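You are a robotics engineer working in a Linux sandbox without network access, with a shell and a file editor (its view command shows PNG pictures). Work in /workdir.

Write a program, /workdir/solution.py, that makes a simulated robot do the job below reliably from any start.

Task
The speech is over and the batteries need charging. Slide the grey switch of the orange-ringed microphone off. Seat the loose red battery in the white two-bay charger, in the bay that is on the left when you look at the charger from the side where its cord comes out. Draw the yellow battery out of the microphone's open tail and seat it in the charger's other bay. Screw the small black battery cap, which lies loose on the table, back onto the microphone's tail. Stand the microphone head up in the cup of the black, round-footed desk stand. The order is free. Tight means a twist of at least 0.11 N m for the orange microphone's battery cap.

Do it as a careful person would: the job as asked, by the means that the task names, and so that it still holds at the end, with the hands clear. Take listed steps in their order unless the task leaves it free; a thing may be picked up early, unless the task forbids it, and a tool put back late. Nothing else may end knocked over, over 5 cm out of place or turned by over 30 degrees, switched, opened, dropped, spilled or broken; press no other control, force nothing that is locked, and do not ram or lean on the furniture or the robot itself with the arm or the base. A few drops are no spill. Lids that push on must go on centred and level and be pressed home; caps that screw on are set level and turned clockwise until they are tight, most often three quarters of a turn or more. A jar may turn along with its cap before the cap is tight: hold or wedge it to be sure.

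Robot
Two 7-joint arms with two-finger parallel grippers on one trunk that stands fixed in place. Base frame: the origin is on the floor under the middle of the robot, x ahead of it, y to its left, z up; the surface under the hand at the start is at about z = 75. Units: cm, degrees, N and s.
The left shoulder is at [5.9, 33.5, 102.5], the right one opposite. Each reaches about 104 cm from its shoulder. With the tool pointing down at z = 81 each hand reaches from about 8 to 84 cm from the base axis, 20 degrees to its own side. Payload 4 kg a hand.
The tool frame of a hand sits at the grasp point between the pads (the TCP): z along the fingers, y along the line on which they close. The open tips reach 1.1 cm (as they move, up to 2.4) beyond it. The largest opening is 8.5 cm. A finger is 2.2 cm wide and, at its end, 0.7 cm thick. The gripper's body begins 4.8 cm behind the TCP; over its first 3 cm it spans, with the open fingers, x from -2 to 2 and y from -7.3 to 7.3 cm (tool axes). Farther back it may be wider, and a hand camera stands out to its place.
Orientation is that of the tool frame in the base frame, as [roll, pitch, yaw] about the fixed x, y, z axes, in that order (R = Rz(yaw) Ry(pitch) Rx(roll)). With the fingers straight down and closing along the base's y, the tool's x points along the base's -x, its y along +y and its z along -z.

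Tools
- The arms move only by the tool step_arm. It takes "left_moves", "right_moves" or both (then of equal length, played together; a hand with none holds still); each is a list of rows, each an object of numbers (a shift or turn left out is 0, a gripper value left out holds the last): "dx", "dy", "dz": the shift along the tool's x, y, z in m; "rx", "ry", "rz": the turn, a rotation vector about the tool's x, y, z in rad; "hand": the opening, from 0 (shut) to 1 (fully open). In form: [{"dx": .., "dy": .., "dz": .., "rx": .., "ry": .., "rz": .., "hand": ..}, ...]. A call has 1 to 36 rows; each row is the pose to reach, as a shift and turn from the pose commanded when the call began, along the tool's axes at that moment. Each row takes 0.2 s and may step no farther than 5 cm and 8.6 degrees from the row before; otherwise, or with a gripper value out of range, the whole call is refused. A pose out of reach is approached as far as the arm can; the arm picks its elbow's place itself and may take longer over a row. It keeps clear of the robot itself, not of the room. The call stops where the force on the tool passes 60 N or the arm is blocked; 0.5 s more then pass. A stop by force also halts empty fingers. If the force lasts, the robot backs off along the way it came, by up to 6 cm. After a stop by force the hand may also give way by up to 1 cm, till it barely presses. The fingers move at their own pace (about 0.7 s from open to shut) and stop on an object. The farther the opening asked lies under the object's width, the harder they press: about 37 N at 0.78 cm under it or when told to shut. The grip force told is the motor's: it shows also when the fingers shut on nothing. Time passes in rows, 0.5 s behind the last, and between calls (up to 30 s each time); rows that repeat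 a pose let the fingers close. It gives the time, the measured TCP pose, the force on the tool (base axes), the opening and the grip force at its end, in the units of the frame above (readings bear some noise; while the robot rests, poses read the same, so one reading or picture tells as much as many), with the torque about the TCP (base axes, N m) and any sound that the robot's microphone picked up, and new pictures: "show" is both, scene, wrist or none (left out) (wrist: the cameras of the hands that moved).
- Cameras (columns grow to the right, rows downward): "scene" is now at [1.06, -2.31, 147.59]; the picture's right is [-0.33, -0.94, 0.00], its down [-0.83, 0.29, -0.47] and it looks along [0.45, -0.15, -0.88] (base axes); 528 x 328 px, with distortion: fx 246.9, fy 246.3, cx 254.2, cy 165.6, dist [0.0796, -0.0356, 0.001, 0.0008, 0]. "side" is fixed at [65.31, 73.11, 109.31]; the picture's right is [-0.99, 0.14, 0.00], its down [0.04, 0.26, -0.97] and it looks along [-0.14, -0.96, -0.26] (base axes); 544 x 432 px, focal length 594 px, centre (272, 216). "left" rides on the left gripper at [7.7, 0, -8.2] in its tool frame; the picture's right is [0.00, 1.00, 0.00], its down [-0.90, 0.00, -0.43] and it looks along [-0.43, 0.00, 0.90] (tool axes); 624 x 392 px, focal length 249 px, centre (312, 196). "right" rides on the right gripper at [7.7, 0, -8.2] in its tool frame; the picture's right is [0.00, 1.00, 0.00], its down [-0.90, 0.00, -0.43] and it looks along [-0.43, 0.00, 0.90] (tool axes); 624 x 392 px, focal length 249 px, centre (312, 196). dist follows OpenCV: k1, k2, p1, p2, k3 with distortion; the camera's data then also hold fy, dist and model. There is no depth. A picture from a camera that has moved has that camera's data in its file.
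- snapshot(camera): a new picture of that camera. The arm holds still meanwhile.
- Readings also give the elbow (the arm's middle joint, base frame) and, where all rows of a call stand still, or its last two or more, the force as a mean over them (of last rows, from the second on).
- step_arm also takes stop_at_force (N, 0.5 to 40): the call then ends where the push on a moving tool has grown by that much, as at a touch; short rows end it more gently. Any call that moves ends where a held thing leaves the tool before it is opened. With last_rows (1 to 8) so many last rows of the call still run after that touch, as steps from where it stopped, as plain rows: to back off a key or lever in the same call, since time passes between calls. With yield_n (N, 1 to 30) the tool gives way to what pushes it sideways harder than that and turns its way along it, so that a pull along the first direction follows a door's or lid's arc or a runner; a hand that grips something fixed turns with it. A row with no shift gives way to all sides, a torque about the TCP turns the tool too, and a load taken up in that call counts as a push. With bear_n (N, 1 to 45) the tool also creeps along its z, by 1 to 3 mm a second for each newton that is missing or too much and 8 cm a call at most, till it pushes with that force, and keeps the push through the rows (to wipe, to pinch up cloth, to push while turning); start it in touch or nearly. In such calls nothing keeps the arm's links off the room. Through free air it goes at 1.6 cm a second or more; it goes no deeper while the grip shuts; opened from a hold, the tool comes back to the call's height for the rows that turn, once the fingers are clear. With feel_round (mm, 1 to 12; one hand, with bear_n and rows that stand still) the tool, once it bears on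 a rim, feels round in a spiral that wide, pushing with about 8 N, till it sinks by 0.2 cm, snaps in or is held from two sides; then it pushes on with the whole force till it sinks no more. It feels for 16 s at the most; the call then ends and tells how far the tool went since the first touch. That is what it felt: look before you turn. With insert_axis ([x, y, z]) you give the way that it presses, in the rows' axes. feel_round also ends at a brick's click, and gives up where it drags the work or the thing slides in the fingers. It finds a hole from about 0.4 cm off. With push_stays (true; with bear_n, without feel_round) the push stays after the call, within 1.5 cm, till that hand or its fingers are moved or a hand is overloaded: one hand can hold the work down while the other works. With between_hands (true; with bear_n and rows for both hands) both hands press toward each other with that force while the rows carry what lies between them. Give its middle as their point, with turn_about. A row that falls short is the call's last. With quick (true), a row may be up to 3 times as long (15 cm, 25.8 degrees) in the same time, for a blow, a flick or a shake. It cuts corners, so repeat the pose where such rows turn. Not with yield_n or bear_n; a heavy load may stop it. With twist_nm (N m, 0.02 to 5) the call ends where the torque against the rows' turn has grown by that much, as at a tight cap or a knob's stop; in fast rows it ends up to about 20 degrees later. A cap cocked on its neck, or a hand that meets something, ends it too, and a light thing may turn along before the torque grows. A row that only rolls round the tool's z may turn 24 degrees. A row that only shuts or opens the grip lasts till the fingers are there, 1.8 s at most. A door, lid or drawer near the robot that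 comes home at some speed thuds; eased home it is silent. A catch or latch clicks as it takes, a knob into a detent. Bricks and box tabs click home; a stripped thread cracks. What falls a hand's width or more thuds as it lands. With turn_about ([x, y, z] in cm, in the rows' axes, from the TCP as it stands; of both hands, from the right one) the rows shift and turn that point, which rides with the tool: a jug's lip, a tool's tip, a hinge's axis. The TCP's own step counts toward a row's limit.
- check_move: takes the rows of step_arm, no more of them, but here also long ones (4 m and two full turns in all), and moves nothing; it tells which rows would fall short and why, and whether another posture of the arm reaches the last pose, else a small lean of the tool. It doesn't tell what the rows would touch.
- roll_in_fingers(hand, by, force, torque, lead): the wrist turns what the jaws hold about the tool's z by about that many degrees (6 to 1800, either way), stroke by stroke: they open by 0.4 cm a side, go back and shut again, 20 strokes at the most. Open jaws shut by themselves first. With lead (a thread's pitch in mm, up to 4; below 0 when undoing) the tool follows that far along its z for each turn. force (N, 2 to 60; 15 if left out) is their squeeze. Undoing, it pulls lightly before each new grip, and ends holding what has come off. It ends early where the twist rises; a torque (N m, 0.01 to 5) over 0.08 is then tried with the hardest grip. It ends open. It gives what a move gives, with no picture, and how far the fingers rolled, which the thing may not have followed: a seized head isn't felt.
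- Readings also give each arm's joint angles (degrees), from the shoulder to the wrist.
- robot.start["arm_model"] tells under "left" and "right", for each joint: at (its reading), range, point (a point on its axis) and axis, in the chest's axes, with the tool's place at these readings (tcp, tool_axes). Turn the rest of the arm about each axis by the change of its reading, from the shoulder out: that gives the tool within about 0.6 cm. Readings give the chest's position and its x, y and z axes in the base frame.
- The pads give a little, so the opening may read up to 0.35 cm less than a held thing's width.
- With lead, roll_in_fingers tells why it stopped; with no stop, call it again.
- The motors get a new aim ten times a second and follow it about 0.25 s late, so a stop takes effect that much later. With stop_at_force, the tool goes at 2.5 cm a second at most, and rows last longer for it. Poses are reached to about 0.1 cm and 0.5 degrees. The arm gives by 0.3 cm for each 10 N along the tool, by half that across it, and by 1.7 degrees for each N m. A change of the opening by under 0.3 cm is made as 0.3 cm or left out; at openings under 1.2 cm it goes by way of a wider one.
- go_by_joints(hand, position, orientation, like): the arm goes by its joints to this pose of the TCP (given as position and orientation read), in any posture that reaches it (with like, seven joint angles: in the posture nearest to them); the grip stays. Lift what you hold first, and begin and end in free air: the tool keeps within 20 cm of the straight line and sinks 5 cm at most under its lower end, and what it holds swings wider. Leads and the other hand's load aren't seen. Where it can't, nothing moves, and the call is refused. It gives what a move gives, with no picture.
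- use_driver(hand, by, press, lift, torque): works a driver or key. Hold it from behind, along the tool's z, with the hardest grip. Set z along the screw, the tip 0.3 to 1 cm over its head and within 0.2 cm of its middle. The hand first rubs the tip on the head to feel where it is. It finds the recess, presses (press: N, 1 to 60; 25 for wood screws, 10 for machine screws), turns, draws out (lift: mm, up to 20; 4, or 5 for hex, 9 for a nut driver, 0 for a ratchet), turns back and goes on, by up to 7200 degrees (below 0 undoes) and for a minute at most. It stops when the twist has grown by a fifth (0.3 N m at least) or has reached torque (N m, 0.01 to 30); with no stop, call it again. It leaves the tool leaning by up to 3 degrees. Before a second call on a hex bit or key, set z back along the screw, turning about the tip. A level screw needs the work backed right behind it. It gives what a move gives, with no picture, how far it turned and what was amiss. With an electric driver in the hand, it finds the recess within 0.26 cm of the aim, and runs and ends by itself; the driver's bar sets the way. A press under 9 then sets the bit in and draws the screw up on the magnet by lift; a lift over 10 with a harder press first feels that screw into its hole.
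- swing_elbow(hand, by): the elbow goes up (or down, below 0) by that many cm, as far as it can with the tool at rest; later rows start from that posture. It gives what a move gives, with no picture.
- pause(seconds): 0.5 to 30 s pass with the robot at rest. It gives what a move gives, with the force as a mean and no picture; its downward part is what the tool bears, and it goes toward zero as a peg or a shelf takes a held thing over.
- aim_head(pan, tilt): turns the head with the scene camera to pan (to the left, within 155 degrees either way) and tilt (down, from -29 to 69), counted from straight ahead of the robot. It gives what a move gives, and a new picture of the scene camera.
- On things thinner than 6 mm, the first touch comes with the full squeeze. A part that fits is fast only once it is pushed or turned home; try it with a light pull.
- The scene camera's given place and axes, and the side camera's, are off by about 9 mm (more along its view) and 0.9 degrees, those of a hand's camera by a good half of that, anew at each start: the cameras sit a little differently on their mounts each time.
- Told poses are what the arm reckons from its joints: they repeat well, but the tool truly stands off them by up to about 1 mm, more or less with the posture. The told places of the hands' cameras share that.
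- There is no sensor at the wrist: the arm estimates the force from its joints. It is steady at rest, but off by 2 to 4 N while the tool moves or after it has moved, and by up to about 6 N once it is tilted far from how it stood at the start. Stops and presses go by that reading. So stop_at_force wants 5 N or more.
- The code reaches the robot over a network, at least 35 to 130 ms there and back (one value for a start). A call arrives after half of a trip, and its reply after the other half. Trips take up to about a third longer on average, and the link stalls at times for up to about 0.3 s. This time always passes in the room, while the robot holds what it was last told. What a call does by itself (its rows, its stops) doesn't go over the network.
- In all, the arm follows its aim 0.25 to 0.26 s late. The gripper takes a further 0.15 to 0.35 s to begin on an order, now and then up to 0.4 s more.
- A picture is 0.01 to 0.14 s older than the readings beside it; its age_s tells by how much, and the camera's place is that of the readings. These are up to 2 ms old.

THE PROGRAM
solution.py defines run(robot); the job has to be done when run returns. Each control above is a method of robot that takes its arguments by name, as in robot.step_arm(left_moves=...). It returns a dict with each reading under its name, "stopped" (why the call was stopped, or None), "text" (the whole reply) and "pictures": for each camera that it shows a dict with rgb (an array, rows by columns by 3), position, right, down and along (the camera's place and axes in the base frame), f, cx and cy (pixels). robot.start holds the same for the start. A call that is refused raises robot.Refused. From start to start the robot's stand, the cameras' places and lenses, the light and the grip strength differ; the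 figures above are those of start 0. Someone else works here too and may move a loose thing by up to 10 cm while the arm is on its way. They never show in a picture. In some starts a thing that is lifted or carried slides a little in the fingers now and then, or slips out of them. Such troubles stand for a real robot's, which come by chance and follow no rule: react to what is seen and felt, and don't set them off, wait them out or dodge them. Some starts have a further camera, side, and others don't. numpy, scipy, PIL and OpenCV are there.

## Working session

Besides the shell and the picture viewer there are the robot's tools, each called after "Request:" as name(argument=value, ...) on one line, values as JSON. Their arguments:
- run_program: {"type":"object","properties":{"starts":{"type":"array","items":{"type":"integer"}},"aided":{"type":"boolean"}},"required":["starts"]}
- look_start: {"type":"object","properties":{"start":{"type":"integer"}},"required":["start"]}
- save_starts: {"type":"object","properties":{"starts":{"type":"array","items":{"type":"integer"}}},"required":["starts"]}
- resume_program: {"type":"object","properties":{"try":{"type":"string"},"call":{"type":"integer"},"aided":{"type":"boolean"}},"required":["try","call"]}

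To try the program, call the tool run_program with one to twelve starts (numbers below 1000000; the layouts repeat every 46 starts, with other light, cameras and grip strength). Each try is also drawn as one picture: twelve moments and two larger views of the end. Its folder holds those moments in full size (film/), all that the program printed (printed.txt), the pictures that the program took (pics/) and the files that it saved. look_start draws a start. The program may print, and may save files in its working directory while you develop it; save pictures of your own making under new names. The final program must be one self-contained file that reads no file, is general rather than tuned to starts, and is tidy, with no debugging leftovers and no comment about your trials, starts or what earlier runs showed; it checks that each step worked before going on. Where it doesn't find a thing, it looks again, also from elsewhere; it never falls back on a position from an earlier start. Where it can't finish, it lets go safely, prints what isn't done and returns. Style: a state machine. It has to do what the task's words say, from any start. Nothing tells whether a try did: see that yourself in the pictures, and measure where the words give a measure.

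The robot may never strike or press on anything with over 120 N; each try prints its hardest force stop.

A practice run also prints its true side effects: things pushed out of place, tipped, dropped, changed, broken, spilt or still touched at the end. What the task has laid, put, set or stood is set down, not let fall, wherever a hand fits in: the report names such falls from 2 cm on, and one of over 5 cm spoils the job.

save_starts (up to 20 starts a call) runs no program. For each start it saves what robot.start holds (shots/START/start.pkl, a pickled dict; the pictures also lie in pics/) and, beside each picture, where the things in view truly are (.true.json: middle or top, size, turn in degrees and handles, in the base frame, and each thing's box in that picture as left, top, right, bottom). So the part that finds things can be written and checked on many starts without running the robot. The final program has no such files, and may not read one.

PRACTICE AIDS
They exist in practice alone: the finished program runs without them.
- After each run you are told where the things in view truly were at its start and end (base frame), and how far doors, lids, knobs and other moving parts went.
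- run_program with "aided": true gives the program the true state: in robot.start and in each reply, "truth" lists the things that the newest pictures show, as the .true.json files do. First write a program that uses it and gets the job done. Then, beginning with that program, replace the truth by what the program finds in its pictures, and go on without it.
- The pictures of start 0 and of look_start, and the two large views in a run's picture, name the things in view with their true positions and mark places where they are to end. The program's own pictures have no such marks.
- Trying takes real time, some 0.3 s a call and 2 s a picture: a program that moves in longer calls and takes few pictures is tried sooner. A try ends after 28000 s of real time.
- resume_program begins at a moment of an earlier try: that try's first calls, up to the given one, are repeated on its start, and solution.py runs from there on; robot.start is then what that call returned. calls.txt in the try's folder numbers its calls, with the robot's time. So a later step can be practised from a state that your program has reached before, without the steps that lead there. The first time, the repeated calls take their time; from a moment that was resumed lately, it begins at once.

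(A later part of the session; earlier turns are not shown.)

Request:
resume_program(try="023_start4", call=120, aided=true)

```text
start 4: the program ran to its end; ended at 297 s after 22 calls; force stops 0; side effects: none; picture: runs/028_start4/film.png
truly, at the start (base frame, cm): orange microphone switch middle [65.0, -16.9, 79.3], slid to 1.0 (shut 0.0, open 1.0); rechargeable cell middle [60.4, 7.5, 75.7], turned -170.0 degrees; right charger bay top [48.0, 11.7, 76.8], turned 90.0 degrees; rechargeable cell middle [65.0, -7.0, 76.6], turned -90.0 degrees; left charger bay top [48.0, 6.3, 76.8], turned 90.0 degrees; orange-ringed microphone middle [65.0, -16.3, 77.1], turned -90.0 degrees; cup of the desk stand top [82.0, 15.0, 77.0], turned 180.0 degrees; timer plug middle [30.0, -15.0, 79.2], turned 180.0 degrees; reset key middle [46.0, -36.2, 80.8], slid to -0.0 (shut 0.0, open 0.2); timer cord middle [34.0, -24.9, 76.5]; charger plug middle [30.0, -5.0, 79.2], turned 180.0 degrees; start and stop key middle [46.0, -40.8, 80.8], slid to -0.0 (shut 0.0, open 0.2); cell charger middle [48.0, 9.0, 76.5], turned 90.0 degrees; timer power switch middle [50.9, -36.6, 77.5], slid to 0.0 (shut 0.0, open 1.2); charger cord middle [33.2, 11.3, 76.5]; pen pot middle [32.0, 32.0, 79.9], turned 180.0 degrees
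truly, at the end (base frame, cm): orange microphone switch middle [63.4, -15.9, 79.0], slid to -0.0 (shut 0.0, open 1.0); rechargeable cell middle [48.1, 11.6, 77.5], turned 90.0 degrees; right charger bay top [48.1, 11.7, 76.8], turned 90.0 degrees; rechargeable cell middle [48.1, 6.2, 77.5], turned -90.0 degrees; left charger bay top [48.1, 6.3, 76.8], turned 90.0 degrees; orange-ringed microphone middle [64.2, -16.3, 77.1], turned -9.0 degrees; cup of the desk stand top [82.0, 15.0, 77.0], turned 180.0 degrees; ballot box lid middle [35.1, 50.0, 89.5], turned to -0.0 degrees (shut 0.0, open 105.0); reset key middle [46.0, -36.2, 80.8], slid to -0.0 (shut 0.0, open 0.2); start and stop key middle [46.0, -40.8, 80.8], slid to -0.0 (shut 0.0, open 0.2); ballot box middle [35.0, 50.0, 82.0], turned 90.0 degrees; pen pot middle [32.0, 32.0, 79.9], turned 180.0 degrees; speech timer middle [43.0, -46.0, 79.3], turned 90.0 degrees; speech length dial middle [46.0, -54.8, 81.4], turned to 0.0 degrees (shut 0.0, open 180.0); timer power switch middle [50.9, -36.6, 77.5], slid to 0.0 (shut 0.0, open 1.2); timer cord middle [34.0, -24.9, 76.5]
truly, parts that move: orange microphone switch slides from 0 (shut) to 10 (open) mm: 10 at the start, -0 to 10 on the way, -0 at the end; reset key slides from 0 (shut) to 2 (open) mm: -0 at the start, -0 to -0 on the way, -0 at the end; start and stop key slides from 0 (shut) to 2 (open) mm: -0 at the start, -0 to -0 on the way, -0 at the end; timer power switch slides from 0 (shut) to 12 (open) mm: 0 at the start, 0 to 0 on the way, 0 at the end; speech length dial turns from 0 (shut) to 180 (open) degrees: 0 at the start, 0 to 0 on the way, 0 at the end; ballot box lid turns from 0 (shut) to 105 (open) degrees: -0 at the start, -0 to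 -0 on the way, -0 at the end
Not done: screwing the battery cap on.
Not done: standing the microphone in the desk stand.
```

```bash
cd /workdir/dev; ls ../runs | tail -1; ./lg 028 '#120 ' 150 40
```

```text
028_start4
#120 t=237 step L [47.94, 6.26, 81.4] [180, 0, -180] F=[0.5, 1.7, -1.3] w=1.41 
   TRUTH rgeable cell [48.0, 6.3, 79.6] -90.0 90
   confirm(True,[0.09 0.37]) charger pics [121] score 0.35 p=[48.02  8.91 75.  ] z=[0. 0. 1.] x=[-1.  0.  0.]
   confirm(True,[0.07 3.04]) yellow battery pics [121] score 0.31 p=[48.02  6.28 79.56] z=[-1.    0.   -0.05] x=[-0.05 -0.    1.  ]
   hold left p=[-0.04 -0.01  1.9 ] z=[ 1.   -0.    0.05] 
#122 t=257 step L [47.83, 6.15, 81.24] [180, -13, 180] F=[-0.3, 3.0, -1.8] w=1.41 
#123 t=261 step stop=6 L [47.84, 6.21, 80.04] [180, -13, 180] F=[0.6, 2.1, 0.1] w=1.41 TOUCH
#124 t=262 step L [47.76, 6.14, 80.27] [180, -12, 180] F=[0.0, 1.9, -1.7] w=1.41 
#125 t=267 step stop=9 L [48.23, 6.27, 79.95] [-180, -4, 180] F=[0.6, 1.8, -1.5] w=1.41 
#126 t=268 step stop=9 L [48.19, 6.11, 79.87] [-180, -2, 180] F=[-0.8, 0.5, 1.9] w=1.41 
#127 t=270 step stop=22 L [48.15, 6.14, 79.76] [180, -2, 180] F=[-4.5, 1.9, 19.4] w=1.41 
#128 t=272 step L [48.12, 6.19, 79.77] [180, -2, 180] F=[-0.5, -0.1, -0.7] w=2.55 
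#129 t=274 step L [48.35, 6.26, 81.27] [-180, -2, 180] F=[-0.5, 1.9, -1.9] w=2.55 
=== press_cell (call 129, cpu 19)
#131 t=275 step L [47.86, 6.23, 83.06] [-180, 0, 180] F=[0.8, -0.9, -2.4] w=0.0 
   way left no 0/2 cost -0.24 cpu 0.1
#132 t=276 step L [47.85, 6.22, 83.04] [-180, 0, 180] F=[0.9, -0.9, -2.3] w=0.0 
   TRUTH rgeable cell [48.1, 11.5, 77.5] 90.0 90
   TRUTH rgeable cell [48.1, 6.2, 78.0] -94.0 88
   confirm(True,[0.21 0.06]) charger pics [133] score 0.39 p=[48.08  8.89 75.  ] z=[0. 0. 1.] x=[-1.  0.  0.]
#134 t=277 step L [48.04, 6.19, 81.82] [-180, 0, 180] F=[-0.2, 0.8, -0.6] w=0.0 
#135 t=281 step stop=24 L [48.06, 6.12, 80.56] [-180, 0, 180] F=[-3.9, 1.3, 18.6] w=0.0 
#136 t=282 step L [48.07, 6.27, 81.76] [-180, 0, 180] F=[-0.2, 1.9, -1.5] w=0.0 
#137 t=286 step stop=6 L [48.03, 6.15, 80.62] [-180, 0, 180] F=[0.2, 0.3, 1.0] w=0.0 TOUCH
#138 t=287 step L [48.03, 6.26, 84.55] [-180, 0, 180] F=[-0.3, 0.9, -1.9] w=0.0 
   TRUTH rgeable cell [48.1, 11.6, 77.5] 90.0 90
   TRUTH rgeable cell [48.1, 6.2, 77.5] -90.0 90
   TRUTH cell charger [48.1, 9.0, 76.5] 90.0 0
=== choose (call 139, cpu 19)
=== stage_cap (call 139, cpu 19)
#140 t=288 step L [48.05, 6.18, 88.55] [-180, 0, 180] F=[0.3, 1.5, -1.3] w=0.0 
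#141 t=290 step L [48.01, 6.2, 96.97] [-180, 0, 180] F=[0.5, 1.2, -1.3] w=0.0 
```

```bash
cd /workdir; ls; ls dev; wc -l dev/p*.py; cat dev/build.py
```

```text
dev
out
pics
runs
shots
solution.py
start0
bays.py
build.py
dev.json
fake.py
lg
lib0.py
m.py
mont.py
off.py
p1_geometry.py
p2_kinematics.py
p3_rig.py
p4_shapes.py
p5_calibration.py
p6_finding.py
p7_room.py
p8_hands.py
p9_job.py
patch
rp.py
show.py
st
survey.py
t_kin.py
tail_dev.py
xp.py
  134 dev/p1_geometry.py
   71 dev/p2_kinematics.py
  273 dev/p3_rig.py
  211 dev/p4_shapes.py
   84 dev/p5_calibration.py
  247 dev/p6_finding.py
   80 dev/p7_room.py
  156 dev/p8_hands.py
  561 dev/p9_job.py
 1817 total
#!/usr/bin/env python3
# build.py            -> final solution.py ; build.py '{json}' -> dev solution.py with logging
import sys,glob,json
parts=[open(f).read().strip('\n') for f in sorted(glob.glob('/workdir/dev/p[0-9]_*.py'))]
src='\n\n\n'.join(parts)+'\n'
if len(sys.argv)>1:
    json.dump(json.loads(sys.argv[1]),open('/workdir/dev/dev.json','w')); src+=open('/workdir/dev/tail_dev.py').read()
compile(src,'solution.py','exec'); open('/workdir/solution.py','w').write(src); print(len(src.split('\n')),'lines')
```

```bash
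cd /workdir/dev; cat p9*.py
```

```text
# ---------------------------------------------------------------- the job

class Goal(Enum):
    SWITCH = "switching the microphone off"
    RED = "seating the red battery in the charger"
    YELLOW = "moving the yellow battery from the microphone to the charger"
    CAP = "screwing the battery cap on"
    STAND = "standing the microphone in the desk stand"


class State(Enum):
    LOOK = auto()
    CHOOSE = auto()
    SWITCH_OFF = auto()
    DRAW_CELL = auto()
    TAKE_CELL = auto()
    SEAT_CELL = auto()
    PRESS_CELL = auto()
    STAGE_CAP = auto()
    ERECT_MICROPHONE = auto()
    SET_CAP = auto()
    TIGHTEN_CAP = auto()
    TAKE_MICROPHONE = auto()
    STAND_MICROPHONE = auto()
    RECOVER = auto()
    FINISH = auto()


TRIES = 6
SWITCH_ON, SWITCH_OFF = 11.0, 10.0
MICROPHONE_GRIP = across(7.5, -1, 0, 1.3, Microphone.width)
POST_HEIGHT = 1.25
CAP_DEPTH = 1.8
CAP_SET, CAP_HOME = -1.15, -0.9
TWIST = 0.2


class Job:
    """The state machine. Each state is a method that gives the next state; a setback leads to RECOVER."""

    def __init__(self, robot):
        self.charger, self.stand, self.microphone, self.cap = Charger(), Stand(), Microphone(), Cap()
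        self.red, self.yellow = Cell("red battery", RED, -1), Cell("yellow battery", YELLOW, 1)
        self.hands = Hands(robot, [self.charger, self.stand, self.microphone, self.cap, self.red, self.yellow])
        self.cells = {Goal.RED: self.red, Goal.YELLOW: self.yellow}
        self.goal, self.done, self.setbacks = None, set(), Counter()
        self.calibrated = self.yellow_drawn = self.cap_on = False
        self.holder = self.yaw = self.cap_axes = None

    def run(self):
        state = State.LOOK
        while state is not State.FINISH:
            try:
                state = getattr(self, state.name.lower())()
            except Setback as setback:
                print(f"Setback in {state.name}: {setback}.")
                self.setbacks[self.goal] += 1
                state = State.RECOVER if sum(self.setbacks.values()) < 4 * TRIES else State.FINISH
        self.finish()

    @property
    def head_and_tail_arms(self):
        """The arms on the sides to which the lying microphone's head and tail point."""
        return self.hands.arms if self.microphone.pose.z[1] > 0 else self.hands.arms[::-1]

    # ------------------------------------------------------------ looking and deciding

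    def look(self):
        pictures = self.hands.survey(MAIN_VIEWS)
        if len(pictures) < 4:
            raise Setback("the hands could not look at the table")
        self.calibrated = self.calibrated or calibrate(pictures) < 0.08
        for thing in self.hands.things:
            thing.pose = None
        if not self.locate(pictures):
            pictures += self.hands.survey(FURTHER_VIEWS)
            self.locate(pictures)
        self.hands.clutter = find_clutter(pictures, [thing for thing in self.hands.things if thing.pose])
        return State.CHOOSE

    def locate(self, pictures):
        """Search the pictures for what has not been found. Gives whether everything is found now."""
        grid, microphone = TableGrid(0.4), self.microphone
        for thing in (self.charger, self.stand, microphone):
            thing.pose = thing.pose or thing.search(pictures, grid)
        for goal, cell in self.cells.items():
            if self.charger.pose and cell.lies_in(self.charger, pictures):
                cell.pose = self.charger.pose @ cell.bay
                if goal not in self.done:
                    cell.confirm(pictures, on_level(0.8, 15) + propped(0.8, 12))
            elif cell is self.yellow and not self.yellow_drawn and microphone.holds_cell(pictures):
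                cell.pose = microphone.pose @ Pose(0.9 * Z)
            else:
                cell.pose = cell.pose or cell.search(pictures, grid)
                self.yellow_drawn |= cell is self.yellow and bool(cell.pose)
                if self.charger.pose:
                    self.done.discard(goal)
        if self.cap_on and Goal.CAP not in self.done and microphone.pose:
            self.cap.pose = microphone.pose @ Pose(CAP_SET * Z)
            self.mark_cap(self.cap.confirm(pictures, slides(0.5, microphone.pose.z) + slides(0.3, Z)))
        if not self.cap_on:
            self.cap.pose = self.cap.pose or self.cap.search(pictures, grid)
        return all(thing.pose for thing in self.hands.things if thing is not self.cap or not self.cap_on)

    def mark_cap(self, on):
        """From now on the cap counts as a part of the microphone, or as a loose thing."""
        self.cap_on, self.cap.pose = on, None
        self.microphone.shape = CAPPED if on else MICROPHONE

    def choose(self):
        """Take up the first goal that is open and whose things have been found."""
        needs = {Goal.SWITCH: [self.microphone],
                 Goal.RED: [self.red, self.charger],
                 Goal.YELLOW: [self.yellow, self.charger],
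                 Goal.CAP: [self.microphone] + [self.cap] * (not self.cap_on),
                 Goal.STAND: [self.microphone, self.stand]}
        ready = {Goal.CAP: self.yellow_drawn, Goal.STAND: self.cap_on}
        for goal in Goal:
            if goal not in self.done and self.setbacks[goal] < TRIES and ready.get(goal, True):
                self.goal = goal
                for thing in needs[goal]:
                    if not thing.pose:
                        self.setbacks[goal] += 1
                        raise Setback(f"the {thing.name} is nowhere to be seen")
                return self.first_state(goal)
        return State.FINISH

    def first_state(self, goal):
        if goal is Goal.SWITCH:
            return State.SWITCH_OFF
        if goal is Goal.YELLOW and not self.yellow_drawn:
            return State.DRAW_CELL
        if goal in self.cells:
            sits = (self.charger.pose @ self.cell.bay).inverse() @ self.cell.pose
            return State.PRESS_CELL if norm(sits.p[1:]) < 0.4 and angle_between(sits.z, Z) < 8 else State.TAKE_CELL
        if goal is Goal.CAP:
            return State.ERECT_MICROPHONE if self.cap_on or self.cap_is_handy() else State.STAGE_CAP
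        return State.TAKE_MICROPHONE

    # ------------------------------------------------------------ the switch

    def steady_microphone(self, arm, grips, width):
        """Hold the microphone where it lies."""
        _, grip, _ = self.hands.approach([arm], self.microphone, lambda room: [(grip, [], i / 2) for i, grip in enumerate(grips)],
                                         width + 2.4)
        self.hands.grasp(arm, self.microphone, self.microphone.pose @ grip, width)
        arm.origin = None

    def switch_off(self):
        """One hand holds the tail; the other one's shut fingertips slide the knob toward the tail."""
        microphone, (pusher, holder) = self.microphone, self.head_and_tail_arms

        def read_knob(*arms):
            pictures = [arm.picture() for arm in arms]
            microphone.confirm(pictures, microphone.leeway(0.4))
            knob = microphone.knob(pictures)
            if knob is None:
                raise Setback("the switch is not in view")
            return knob

        def behind_knob(around, side):
            spoke = heading(around)
            return microphone.pose @ gripping(12.7 * Z + 1.9 * spoke, axes_from(-spoke, side * np.cross(spoke, Z)), 0, 0)

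        self.steady_microphone(holder, [across(3.5, 1, lean, 0.9, 3.4) for lean in (37, 30, 45)], 3.4)
        along, around = read_knob(holder)
        sides = (1, -1)
        plans = [[behind_knob(around, side).backed(4), behind_knob(around, side)] for side in sides]
        side = sides[self.hands.set_out([pusher], plans, [self.hands.room(microphone).crowding(plan, 0) for plan in plans], 0).number]
        for force in (14, 25, 40, 40, None):
            along, around = read_knob(holder, pusher)
            if along < SWITCH_OFF + 0.35:
                break
            if force is None:
                raise Setback("the switch does not slide")
            start = behind_knob(around, side)
            pusher.move(start.backed(1.5))
            if not pusher.feel(start.backed(-0.8), 6, step=0.15):
                raise Setback("the fingertips did not find the microphone's body")
            start = pusher.aim.backed(0.15)
            pusher.move(start)
            pusher.feel(start.shifted(-(1.7 + 0.04 * force) * microphone.pose.z), force, step=0.15)
            pusher.move(start, start.backed(4), step=1.5)
        self.done.add(Goal.SWITCH)
        self.hands.park(pusher)
        holder.let_go()
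        return State.CHOOSE

    # ------------------------------------------------------------ the batteries

    @property
    def cell(self):
        return self.cells[self.goal]

    def draw_cell(self):
        """One hand holds the microphone; the other one draws the battery out and lays it on the table."""
        hands, microphone, cell = self.hands, self.microphone, self.yellow
        holder, puller = self.head_and_tail_arms
        self.steady_microphone(holder, [across(13.5, -1, lean, 1.0, 3.8) for lean in (23, 32, 15)], 3.8)

        def options(room):
            for i, lean in enumerate((27, 18, 38)):
                grip = across(-1.3, 1, lean, 0.45, cell.width)
                drawn = [(microphone.pose @ grip).shifted(-way * microphone.pose.z) for way in (2.5, 5)]
                yield grip, drawn, i / 2 + room.crowding(drawn, cell.width)

        cell.pose = None
        _, grip, _ = hands.approach([puller], microphone, options, 3)
        cell.pose = microphone.pose @ Pose(0.9 * Z)
        hands.grasp(puller, cell, microphone.pose @ grip)
        puller.origin, start = None, puller.aim
        puller.run(between(start, start.shifted(-5 * microphone.pose.z), step=0.3))
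        self.yellow_drawn = puller.pose.gap(start)[0] > 3.8
        if not self.yellow_drawn or puller.opening < cell.width - 0.6:
            raise Setback("the yellow battery did not come out with the fingers")
        cell.pose = puller.pose @ puller.hold
        level = lying(at_height(cell.pose.p, TABLE + cell.width / 2), bearing(cell.pose.z))
        places = [level.shifted(shift) for shift in hands.room(cell).vacancies(level.to_world(np.outer((-2.5, 0, 2.5), Z)), 3.5)[:4]]
        puller.origin = places[0]
        place = hands.carry(puller, places, [0, 0.2, 0.4, 0.6])
        hands.lower(puller, place)
        puller.let_go()
        cell.pose = place
        holder.let_go()
        return State.CHOOSE

    def take_cell(self):
        hands, cell = self.hands, self.cell

        def options(room):
            for side, (along, cost) in product((1, -1), ((0, 0), (0.7, 1), (-0.7, 1))):
                grip = across(along, side, 0, 0.55, cell.width)
                seated = self.charger.pose @ cell.bay @ grip
                yield grip, room.route(cell.pose @ grip, seated, load_bulk(cell, grip.inverse())) + [seated], cost

        self.holder, grip, _ = hands.approach(hands.arms, cell, options, 3.2)
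        hands.grasp(self.holder, cell, cell.pose @ grip)
        return State.SEAT_CELL

    def seat_cell(self):
        """Carry the battery to its bay, plus end to the plus sign. Dip its minus end in, slide that against its post,
        swing it level and push it in as far as the fingers can go."""
        hands, cell, arm = self.hands, self.cell, self.holder

        def holding(along, height, tilt):
            return self.charger.pose @ cell.bay @ Pose([height, 0, along], turn(Y, tilt)) @ arm.hold.inverse()

        def plus_end():
            return ((self.charger.pose @ cell.bay).inverse() @ arm.pose @ arm.hold).to_world(2.5 * Z)[0]

        hands.carry(arm, [self.charger.pose @ cell.bay])
        for _ in range(6):
            above = holding(0, 2.2, 0)
            arm.move(above, step=1.5)
            pictures = [arm.picture()]
            hands.sight(self.charger, pictures)
            hands.sight_held(arm, pictures)
            distance, angle = above.gap(holding(0, 2.2, 0))
            if distance > 0.6 or angle > 5:
                continue
            arm.move(holding(0.45, 2.0, 10))
            arm.feel(holding(0.45, 0.4, 10), 6, step=0.1)
            post = plus_end()
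            if post < POST_HEIGHT + 0.4:
                arm.move(holding(0.45, post - 0.23, 10))
                arm.feel([holding(-0.15, post - 0.23, 10), holding(-0.3, post - 0.67, 0)], 9, step=0.06)
                if plus_end() < post - 0.15:
                    arm.feel(holding(-0.3, -0.6, 0), 22, step=0.12)
                    arm.let_go(back=2.5)
                    cell.pose = self.charger.pose @ cell.bay
                    return State.PRESS_CELL
            arm.move(arm.aim.raised(1.2))
        raise Setback(f"the {cell.name} does not go into its bay")

    def press_cell(self):
        """Press the battery home with the shut fingertips, and check its height and its look."""
        hands, cell = self.hands, self.cell
        grips = [cell.bay @ across(0, side, 0, -cell.width / 2, 0) for side in (1, -1)]
        way = hands.set_out(hands.arms, [[(self.charger.pose @ grip).raised(2.5), self.charger.pose @ grip] for grip in grips], opening=0)
        arm = way.arm
        arm.grip(0)
        pictures = [arm.picture()]
        hands.sight(self.charger, pictures)
        cell.pose, home = self.charger.pose @ cell.bay, self.charger.pose @ grips[way.number]
        if not cell.lies_in(self.charger, pictures):
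            raise Setback(f"the {cell.name} is not in its bay")
        for force in (24, 40, 40):
            arm.move(home.raised(1.3))
            arm.feel(home.raised(-0.04 * force), force, step=0.12)
            arm.move(home.raised(1.3))
            arm.feel(home.raised(-0.6), 6, step=0.1)
            height = arm.pose.p[2] - home.p[2]
            arm.move(home.raised(4))
            if abs(height) < 0.25 and cell.lies_in(self.charger, [arm.picture()]):
                self.done.add(self.goal)
                return State.CHOOSE
            if height > 0.7:
                break
        raise Setback(f"the {cell.name} does not go home in its bay")

    # ------------------------------------------------------------ the cap

    def cap_is_handy(self):
        """Whether the cap stands mouth down, with room round it, where the tail's arm can take it from straight above."""
        worker, pose = self.head_and_tail_arms[1], self.cap.pose
        return (pose.z[2] < -0.9 and norm(flat(pose.p - worker.kinematics.shoulder)) < 67
                and self.hands.room(self.cap).free[FLOOR_PLAN.index(pose.p)] > 3)

    def stage_cap(self):
        """With leaning fingers, move the cap to a handy place."""
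        hands, cap = self.hands, self.cap
        shoulder = self.head_and_tail_arms[1].kinematics.shoulder
        outward = flat(cap.pose.p - shoulder)
        wanted = cap.pose.p - unit(outward) * max(norm(outward) - 56, 0)
        spots = [wanted + shift for shift in hands.room(cap).vacancies([wanted], 5)[:60]]
        spot = at_height(min(spots, key=lambda spot: norm(flat(spot - shoulder)) > 65), TABLE + 1.8)

        def options(room):
            for arm, lean, aside in product(hands.arms, (20, 32, 45, 57), (0, 30, -30)):
                axes = pointing_down(bearing(cap.pose.p - arm.kinematics.shoulder) + aside, lean)
                tool = gripping(cap.pose.p + 0.7 * Z, axes, 0.9, cap.width)
                grip, there = cap.pose.inverse() @ tool, tool.shifted(spot - cap.pose.p)
                yield (grip, room.route(tool, there, load_bulk(cap, grip.inverse())) + [there],
                       lean / 60 + room.crowding([there], cap.width + 1.2))

        arm, grip, _ = hands.approach(hands.arms, cap, options, cap.width + 2.4)
        hands.grasp(arm, cap, cap.pose @ grip)
        place = hands.carry(arm, [cap.pose.at(spot)])
        hands.lower(arm, place)
        arm.let_go()
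        cap.pose = place
        return State.CHOOSE

    def on_neck(self, microphone, centre, yaw):
        """The tool pose along the erect microphone's axis that grips a cap whose centre is that far along it."""
        return gripping(microphone.to_world((centre - 1.72) * Z), axes_from(microphone.z, heading(yaw)), CAP_DEPTH, self.cap.width)

    def screwing(self, microphone, yaw):
        """The poses that the hand with the cap goes through at the erect microphone."""
        return [self.on_neck(microphone, centre, yaw - turned) for centre, turned in
                ((CAP_SET - 7, 0), (CAP_SET, 0), (CAP_SET, 75), (CAP_SET, 150))]

    def erect_microphone(self):
        """Stand the microphone on its head, held by one hand, with its neck leaning toward the other one."""
        hands, microphone = self.hands, self.microphone
        holder, worker = self.head_and_tail_arms
        inward = worker.kinematics.outward
        middle = np.array([51, -9 * inward, TABLE + 2.53])
        stands = []
        for shift, degrees in product(hands.room(microphone).vacancies([middle], 5.5, spacing=4)[:7], (60, 78, 96)):
            up = Z * np.cos(np.radians(15)) + heading(inward * degrees) * np.sin(np.radians(15))
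            pose = Pose(middle + shift + 18 * up, axes_from(-up, -heading(inward * degrees)))
            entry, *poses = self.screwing(pose, inward * (degrees - 90))
            strain = worker.kinematics.best_posture(entry, worker.path(poses, step=8, angle=15, start=entry))[1]
            near_cap = max(13 - norm(flat(pose.p - self.cap.pose.p)), 0) if self.cap.pose else 0
            stands.append((pose, inward * (degrees - 90), strain + near_cap + norm(shift) / 20))

        def options(room):
            for pose, _, cost in stands:
                erect = pose @ MICROPHONE_GRIP
                route = room.route(microphone.pose @ MICROPHONE_GRIP, erect, load_bulk(microphone, MICROPHONE_GRIP.inverse()))
                yield MICROPHONE_GRIP, route + [erect], cost + room.crowding([erect], microphone.width)

        _, grip, number = hands.approach([holder], microphone, options, microphone.width + 2.4)
        hands.grasp(holder, microphone, microphone.pose @ grip)
        pose, self.yaw, _ = stands[number]
        self.holder = holder
        self.await_microphone(worker, pose)
        hands.lower(holder, hands.carry(holder, [pose]))
        return State.TIGHTEN_CAP if self.cap_on else State.SET_CAP

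    def await_microphone(self, worker, erect):
        """Bring the free hand to wait at the side, in a posture that suits its work with the cap."""
        screwing, aside = self.screwing(erect, self.yaw), worker.kinematics.outward * Y
        if self.cap_on:
            plans, costs = [[screwing[0].shifted(16 * aside)] + screwing], None
        else:
            room = Room(np.maximum(self.hands.clutter, relief([Placed(self.microphone.shape, erect)])), [self.stand, self.charger])
            tools = [gripping(self.cap.pose.p + 1.72 * Z, pointing_down(self.yaw + turned), CAP_DEPTH, self.cap.width)
                     for turned in (0, 40, -40, 80, -80)]
            high = screwing[0].p[2]
            plans = [[tool.at(at_height(tool.p, CROSSING)).shifted(8 * aside), tool.raised(HOVER), tool,
                      tool.at(at_height(tool.p, high))] + screwing for tool in tools]
            costs = [room.crowding([tool], self.cap.width + 2.4) + i / 10 for i, tool in enumerate(tools)]
        way = self.hands.set_out([worker], plans, costs, self.cap.width + 2.4, checked=1)
        worker.busy, self.cap_axes = True, way.plan[1].R

    def set_cap(self):
        """Fetch the cap, set it level on the neck and start its thread."""
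        hands, cap, microphone, holder = self.hands, self.cap, self.microphone, self.holder
        worker, expected = hands.other(holder), cap.pose

        def over_cap():
            return gripping(cap.pose.p + 1.72 * Z, self.cap_axes, CAP_DEPTH, cap.width)

        def holding_cap(centre):
            tool = self.on_neck(microphone.pose, centre, self.yaw)
            return Pose(microphone.pose.to_world(centre * Z), tool.R) @ Pose(worker.hold.p, swing(Z, worker.hold.z)).inverse()

        def on_rim():
            return microphone.pose.to_local((worker.pose @ worker.hold).p)[2] < CAP_SET - 0.35

        worker.move(over_cap().at(at_height(over_cap().p, CROSSING)), over_cap().raised(HOVER))
        if hands.sight(cap, [worker.picture()]) > STEADY and hands.sight(cap, [worker.picture()]) > STEADY or cap.pose.gap(expected)[0] > 2:
            raise Setback("the battery cap is no longer where it was")
        hands.grasp(worker, cap, over_cap())
        above = holding_cap(CAP_SET - 7)
        worker.move(worker.aim.raised(2), step=1.2)
        worker.move(worker.aim.at(at_height(worker.aim.p, above.p[2])), above)
        for gap in (7, 1.6, 1.3):
            worker.move(holding_cap(CAP_SET - gap))
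            pictures = [worker.picture(), holder.picture()]
            hands.sight_held(holder, pictures)
            hands.sight_held(worker, pictures)
        worker.move(holding_cap(CAP_SET - 1.0))
        worker.feel(holding_cap(CAP_SET + 0.6), 6, step=0.1)
        if on_rim():
            worker.run([worker.aim] * 2, bear_n=6, feel_round=4)
            worker.aim = worker.pose
        if on_rim():
            worker.move(holding_cap(CAP_SET - 3))
            raise Setback("the battery cap does not go onto the neck")
        worker.origin = None
        self.mark_cap(True)
        start, centre = worker.aim, (worker.aim @ worker.hold).p
        worker.run([start.turned(turn(microphone.pose.z, 7.5 * i), centre) for i in range(1, 21)], bear_n=5)
        worker.aim = worker.pose
        worker.let_go()
        worker.busy = True
        return State.TIGHTEN_CAP

    def tighten_cap(self):
        """Turn the cap stroke by stroke until the twist has risen and the gap is closed."""
        hands, cap, microphone, holder = self.hands, self.cap, self.microphone, self.holder
        worker, tight = hands.other(holder), False
        for _ in range(6):
            worker.move(self.on_neck(microphone.pose, CAP_SET - 5, self.yaw), opening=cap.width + 1.6)
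            pictures = [worker.picture(), holder.picture()]
            hands.sight_held(holder, pictures)
            cap.pose = microphone.pose @ Pose(CAP_SET * Z)
            if not cap.confirm(pictures, slides(0.6, cap.pose.z) + slides(0.15, cap.pose.x, cap.pose.y) + pivots(5, cap.pose.x, cap.pose.y)):
                raise Setback("the battery cap is not on the neck")
            sits, cap.pose = microphone.pose.inverse() @ cap.pose, None
            if tight and sits.p[2] > CAP_HOME - 0.2 and angle_between(sits.z, Z) < 4:
                self.done.add(Goal.CAP)
                worker.busy = False
                worker.move(worker.aim.backed(3).shifted(16 * worker.kinematics.outward * Y))
                return State.STAND_MICROPHONE if self.stand.pose else State.RECOVER
            tool = self.on_neck(microphone.pose, sits.p[2], self.yaw)
            worker.move(tool.backed(3))
            if worker.feel(tool, 8) and worker.pose.gap(tool)[0] > 0.5:
                raise Setback("the fingers met something before they were round the battery cap")
            reply = hands.rig.call("roll_in_fingers", hand=worker.name, by=540, force=30, torque=TWIST, lead=3)
            tight = "rose" in (reply["stopped"] or "") and reply["fingers rolled"] < 45
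            worker.aim = worker.pose
            worker.move(worker.aim.backed(4), opening=cap.width + 1.6, step=1)
        raise Setback("the battery cap does not get tight")

    # ------------------------------------------------------------ the stand

    def standing(self, arm):
        """Poses of the microphone in the stand's cup, for several bearings of the hand that holds it."""
        straight = bearing(self.stand.pose.p - arm.kinematics.shoulder)
        neck = self.stand.pose.p + (Stand.FLOOR + 2.65) * Z
        return [Pose(neck, axes_from(Z, -heading(straight + aside))) for aside in (0, 15, -15, 30, -30, 45, -45)]

    def take_microphone(self):
        hands, microphone = self.hands, self.microphone

        def options(room):
            for arm, roll in product(hands.arms, (0, 360, -360)):
                for pose in self.standing(arm)[:3]:
                    stood = pose @ MICROPHONE_GRIP
                    route = room.route(microphone.pose @ MICROPHONE_GRIP, stood, load_bulk(microphone, MICROPHONE_GRIP.inverse()), roll)
                    yield MICROPHONE_GRIP, route + [stood], len(route) / 100

        self.holder, grip, _ = hands.approach(hands.arms, microphone, options, microphone.width + 2.4)
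        hands.grasp(self.holder, microphone, microphone.pose @ grip)
        return State.STAND_MICROPHONE

    def watch_stand(self, watcher):
        """Bring the free hand to where it sees the stand's cup from the side, and look."""
        cup = self.stand.pose.p + Stand.RIM * Z
        carrier = bearing(cup - self.hands.other(watcher).kinematics.shoulder)
        views = [(viewing(cup, carrier - watcher.kinematics.outward * aside, slope, 26), abs(aside - 85) / 40)
                 for aside in (85, 70, 100, 55) for slope in (42, 55)]
        self.hands.set_out([watcher], [[view] for view, _ in views], [cost for _, cost in views], FULL_OPENING)
        return self.hands.sight(self.stand, [watcher.picture()])

    def stand_microphone(self):
        """Turn the microphone head up and lower it into the cup, watched by the free hand."""
        hands, microphone, stand, holder = self.hands, self.microphone, self.stand, self.holder
        watcher, self.goal = hands.other(holder), Goal.STAND
        clear_of_rim = Stand.RIM - Stand.FLOOR + 2
        moved, offsets = np.inf, [np.zeros(3)] + [0.35 * heading(a) for a in (0, 180, 60, 240, 120, 300)]
        for _ in range(12):
            if moved > 3:
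                if self.watch_stand(watcher) > 3:
                    continue
                poses, room = self.standing(holder), hands.room(microphone, stand)
                costs = [room.crowding([pose @ holder.hold.inverse()], 6) + i / 8 for i, pose in enumerate(poses)]
                axes = hands.carry(holder, poses, costs).R
            goal = Pose(self.standing(holder)[0].p, axes)
            holder.move((goal @ holder.hold.inverse()).raised(clear_of_rim), step=2)
            pictures = [watcher.picture(), holder.picture()]
            moved = hands.sight(stand, pictures[:1])
            hands.sight_held(holder, pictures)
            goal = Pose(self.standing(holder)[0].p, axes)
            tail = microphone.pose.to_world(-2.65 * Z)
            if norm(flat(tail - goal.p)) < 0.4 and angle_between(microphone.pose.z, Z) < 3:
                offsets.append(offsets.pop(0))
                holder.move((goal @ holder.hold.inverse()).raised(clear_of_rim - 0.7).shifted(offsets[-1]))
                hands.lower(holder, goal.shifted(offsets[-1]))
                if microphone.pose.p[2] < goal.p[2] + 1:
                    break
                holder.move(holder.aim.raised(max(goal.p[2] + clear_of_rim - microphone.pose.p[2], 1)))
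        else:
            raise Setback("the microphone does not go into the stand's cup")
        holder.grip(6)
        holder.let_go(back=6)
        holder.move(holder.aim.backed(6).raised(8))
        microphone.pose = goal
        if not microphone.confirm([watcher.picture(), holder.picture()], propped(0.6, 4) + on_level(0.3)):
            raise Setback("the microphone does not stand in the cup")
        watcher.move(watcher.aim.backed(8).raised(4))
        self.done.add(Goal.STAND)
        return State.FINISH

    # ------------------------------------------------------------ setbacks and the end

    def free_hands(self):
        """Put back what has been lifted, and let go; the smaller load first."""
        for arm in sorted(self.hands.arms, key=lambda arm: arm.load is self.microphone):
            arm.aim = arm.pose
            if arm.origin and arm.opening > 0.5:
                if not self.hands.other(arm).load:
                    self.hands.park(self.hands.other(arm))
                self.hands.put_down(arm, [arm.origin.turned(turn(Z, degrees)) for degrees in (0, 15, -15)])
            elif arm.aim.p[2] < CROSSING + 8:
                arm.let_go()
            arm.busy, arm.load, arm.origin = False, None, None

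    def recover(self):
        self.free_hands()
        return State.LOOK

    def finish(self):
        if Goal.STAND not in self.done:
            try:
                self.free_hands()
                for arm in self.hands.arms:
                    self.hands.park(arm)
            except Setback as setback:
                print(f"The hands could not be cleared: {setback}.")
        for goal in Goal:
            if goal not in self.done:
                print(f"Not done: {goal.value}.")


def run(robot):
    Job(robot).run()
```

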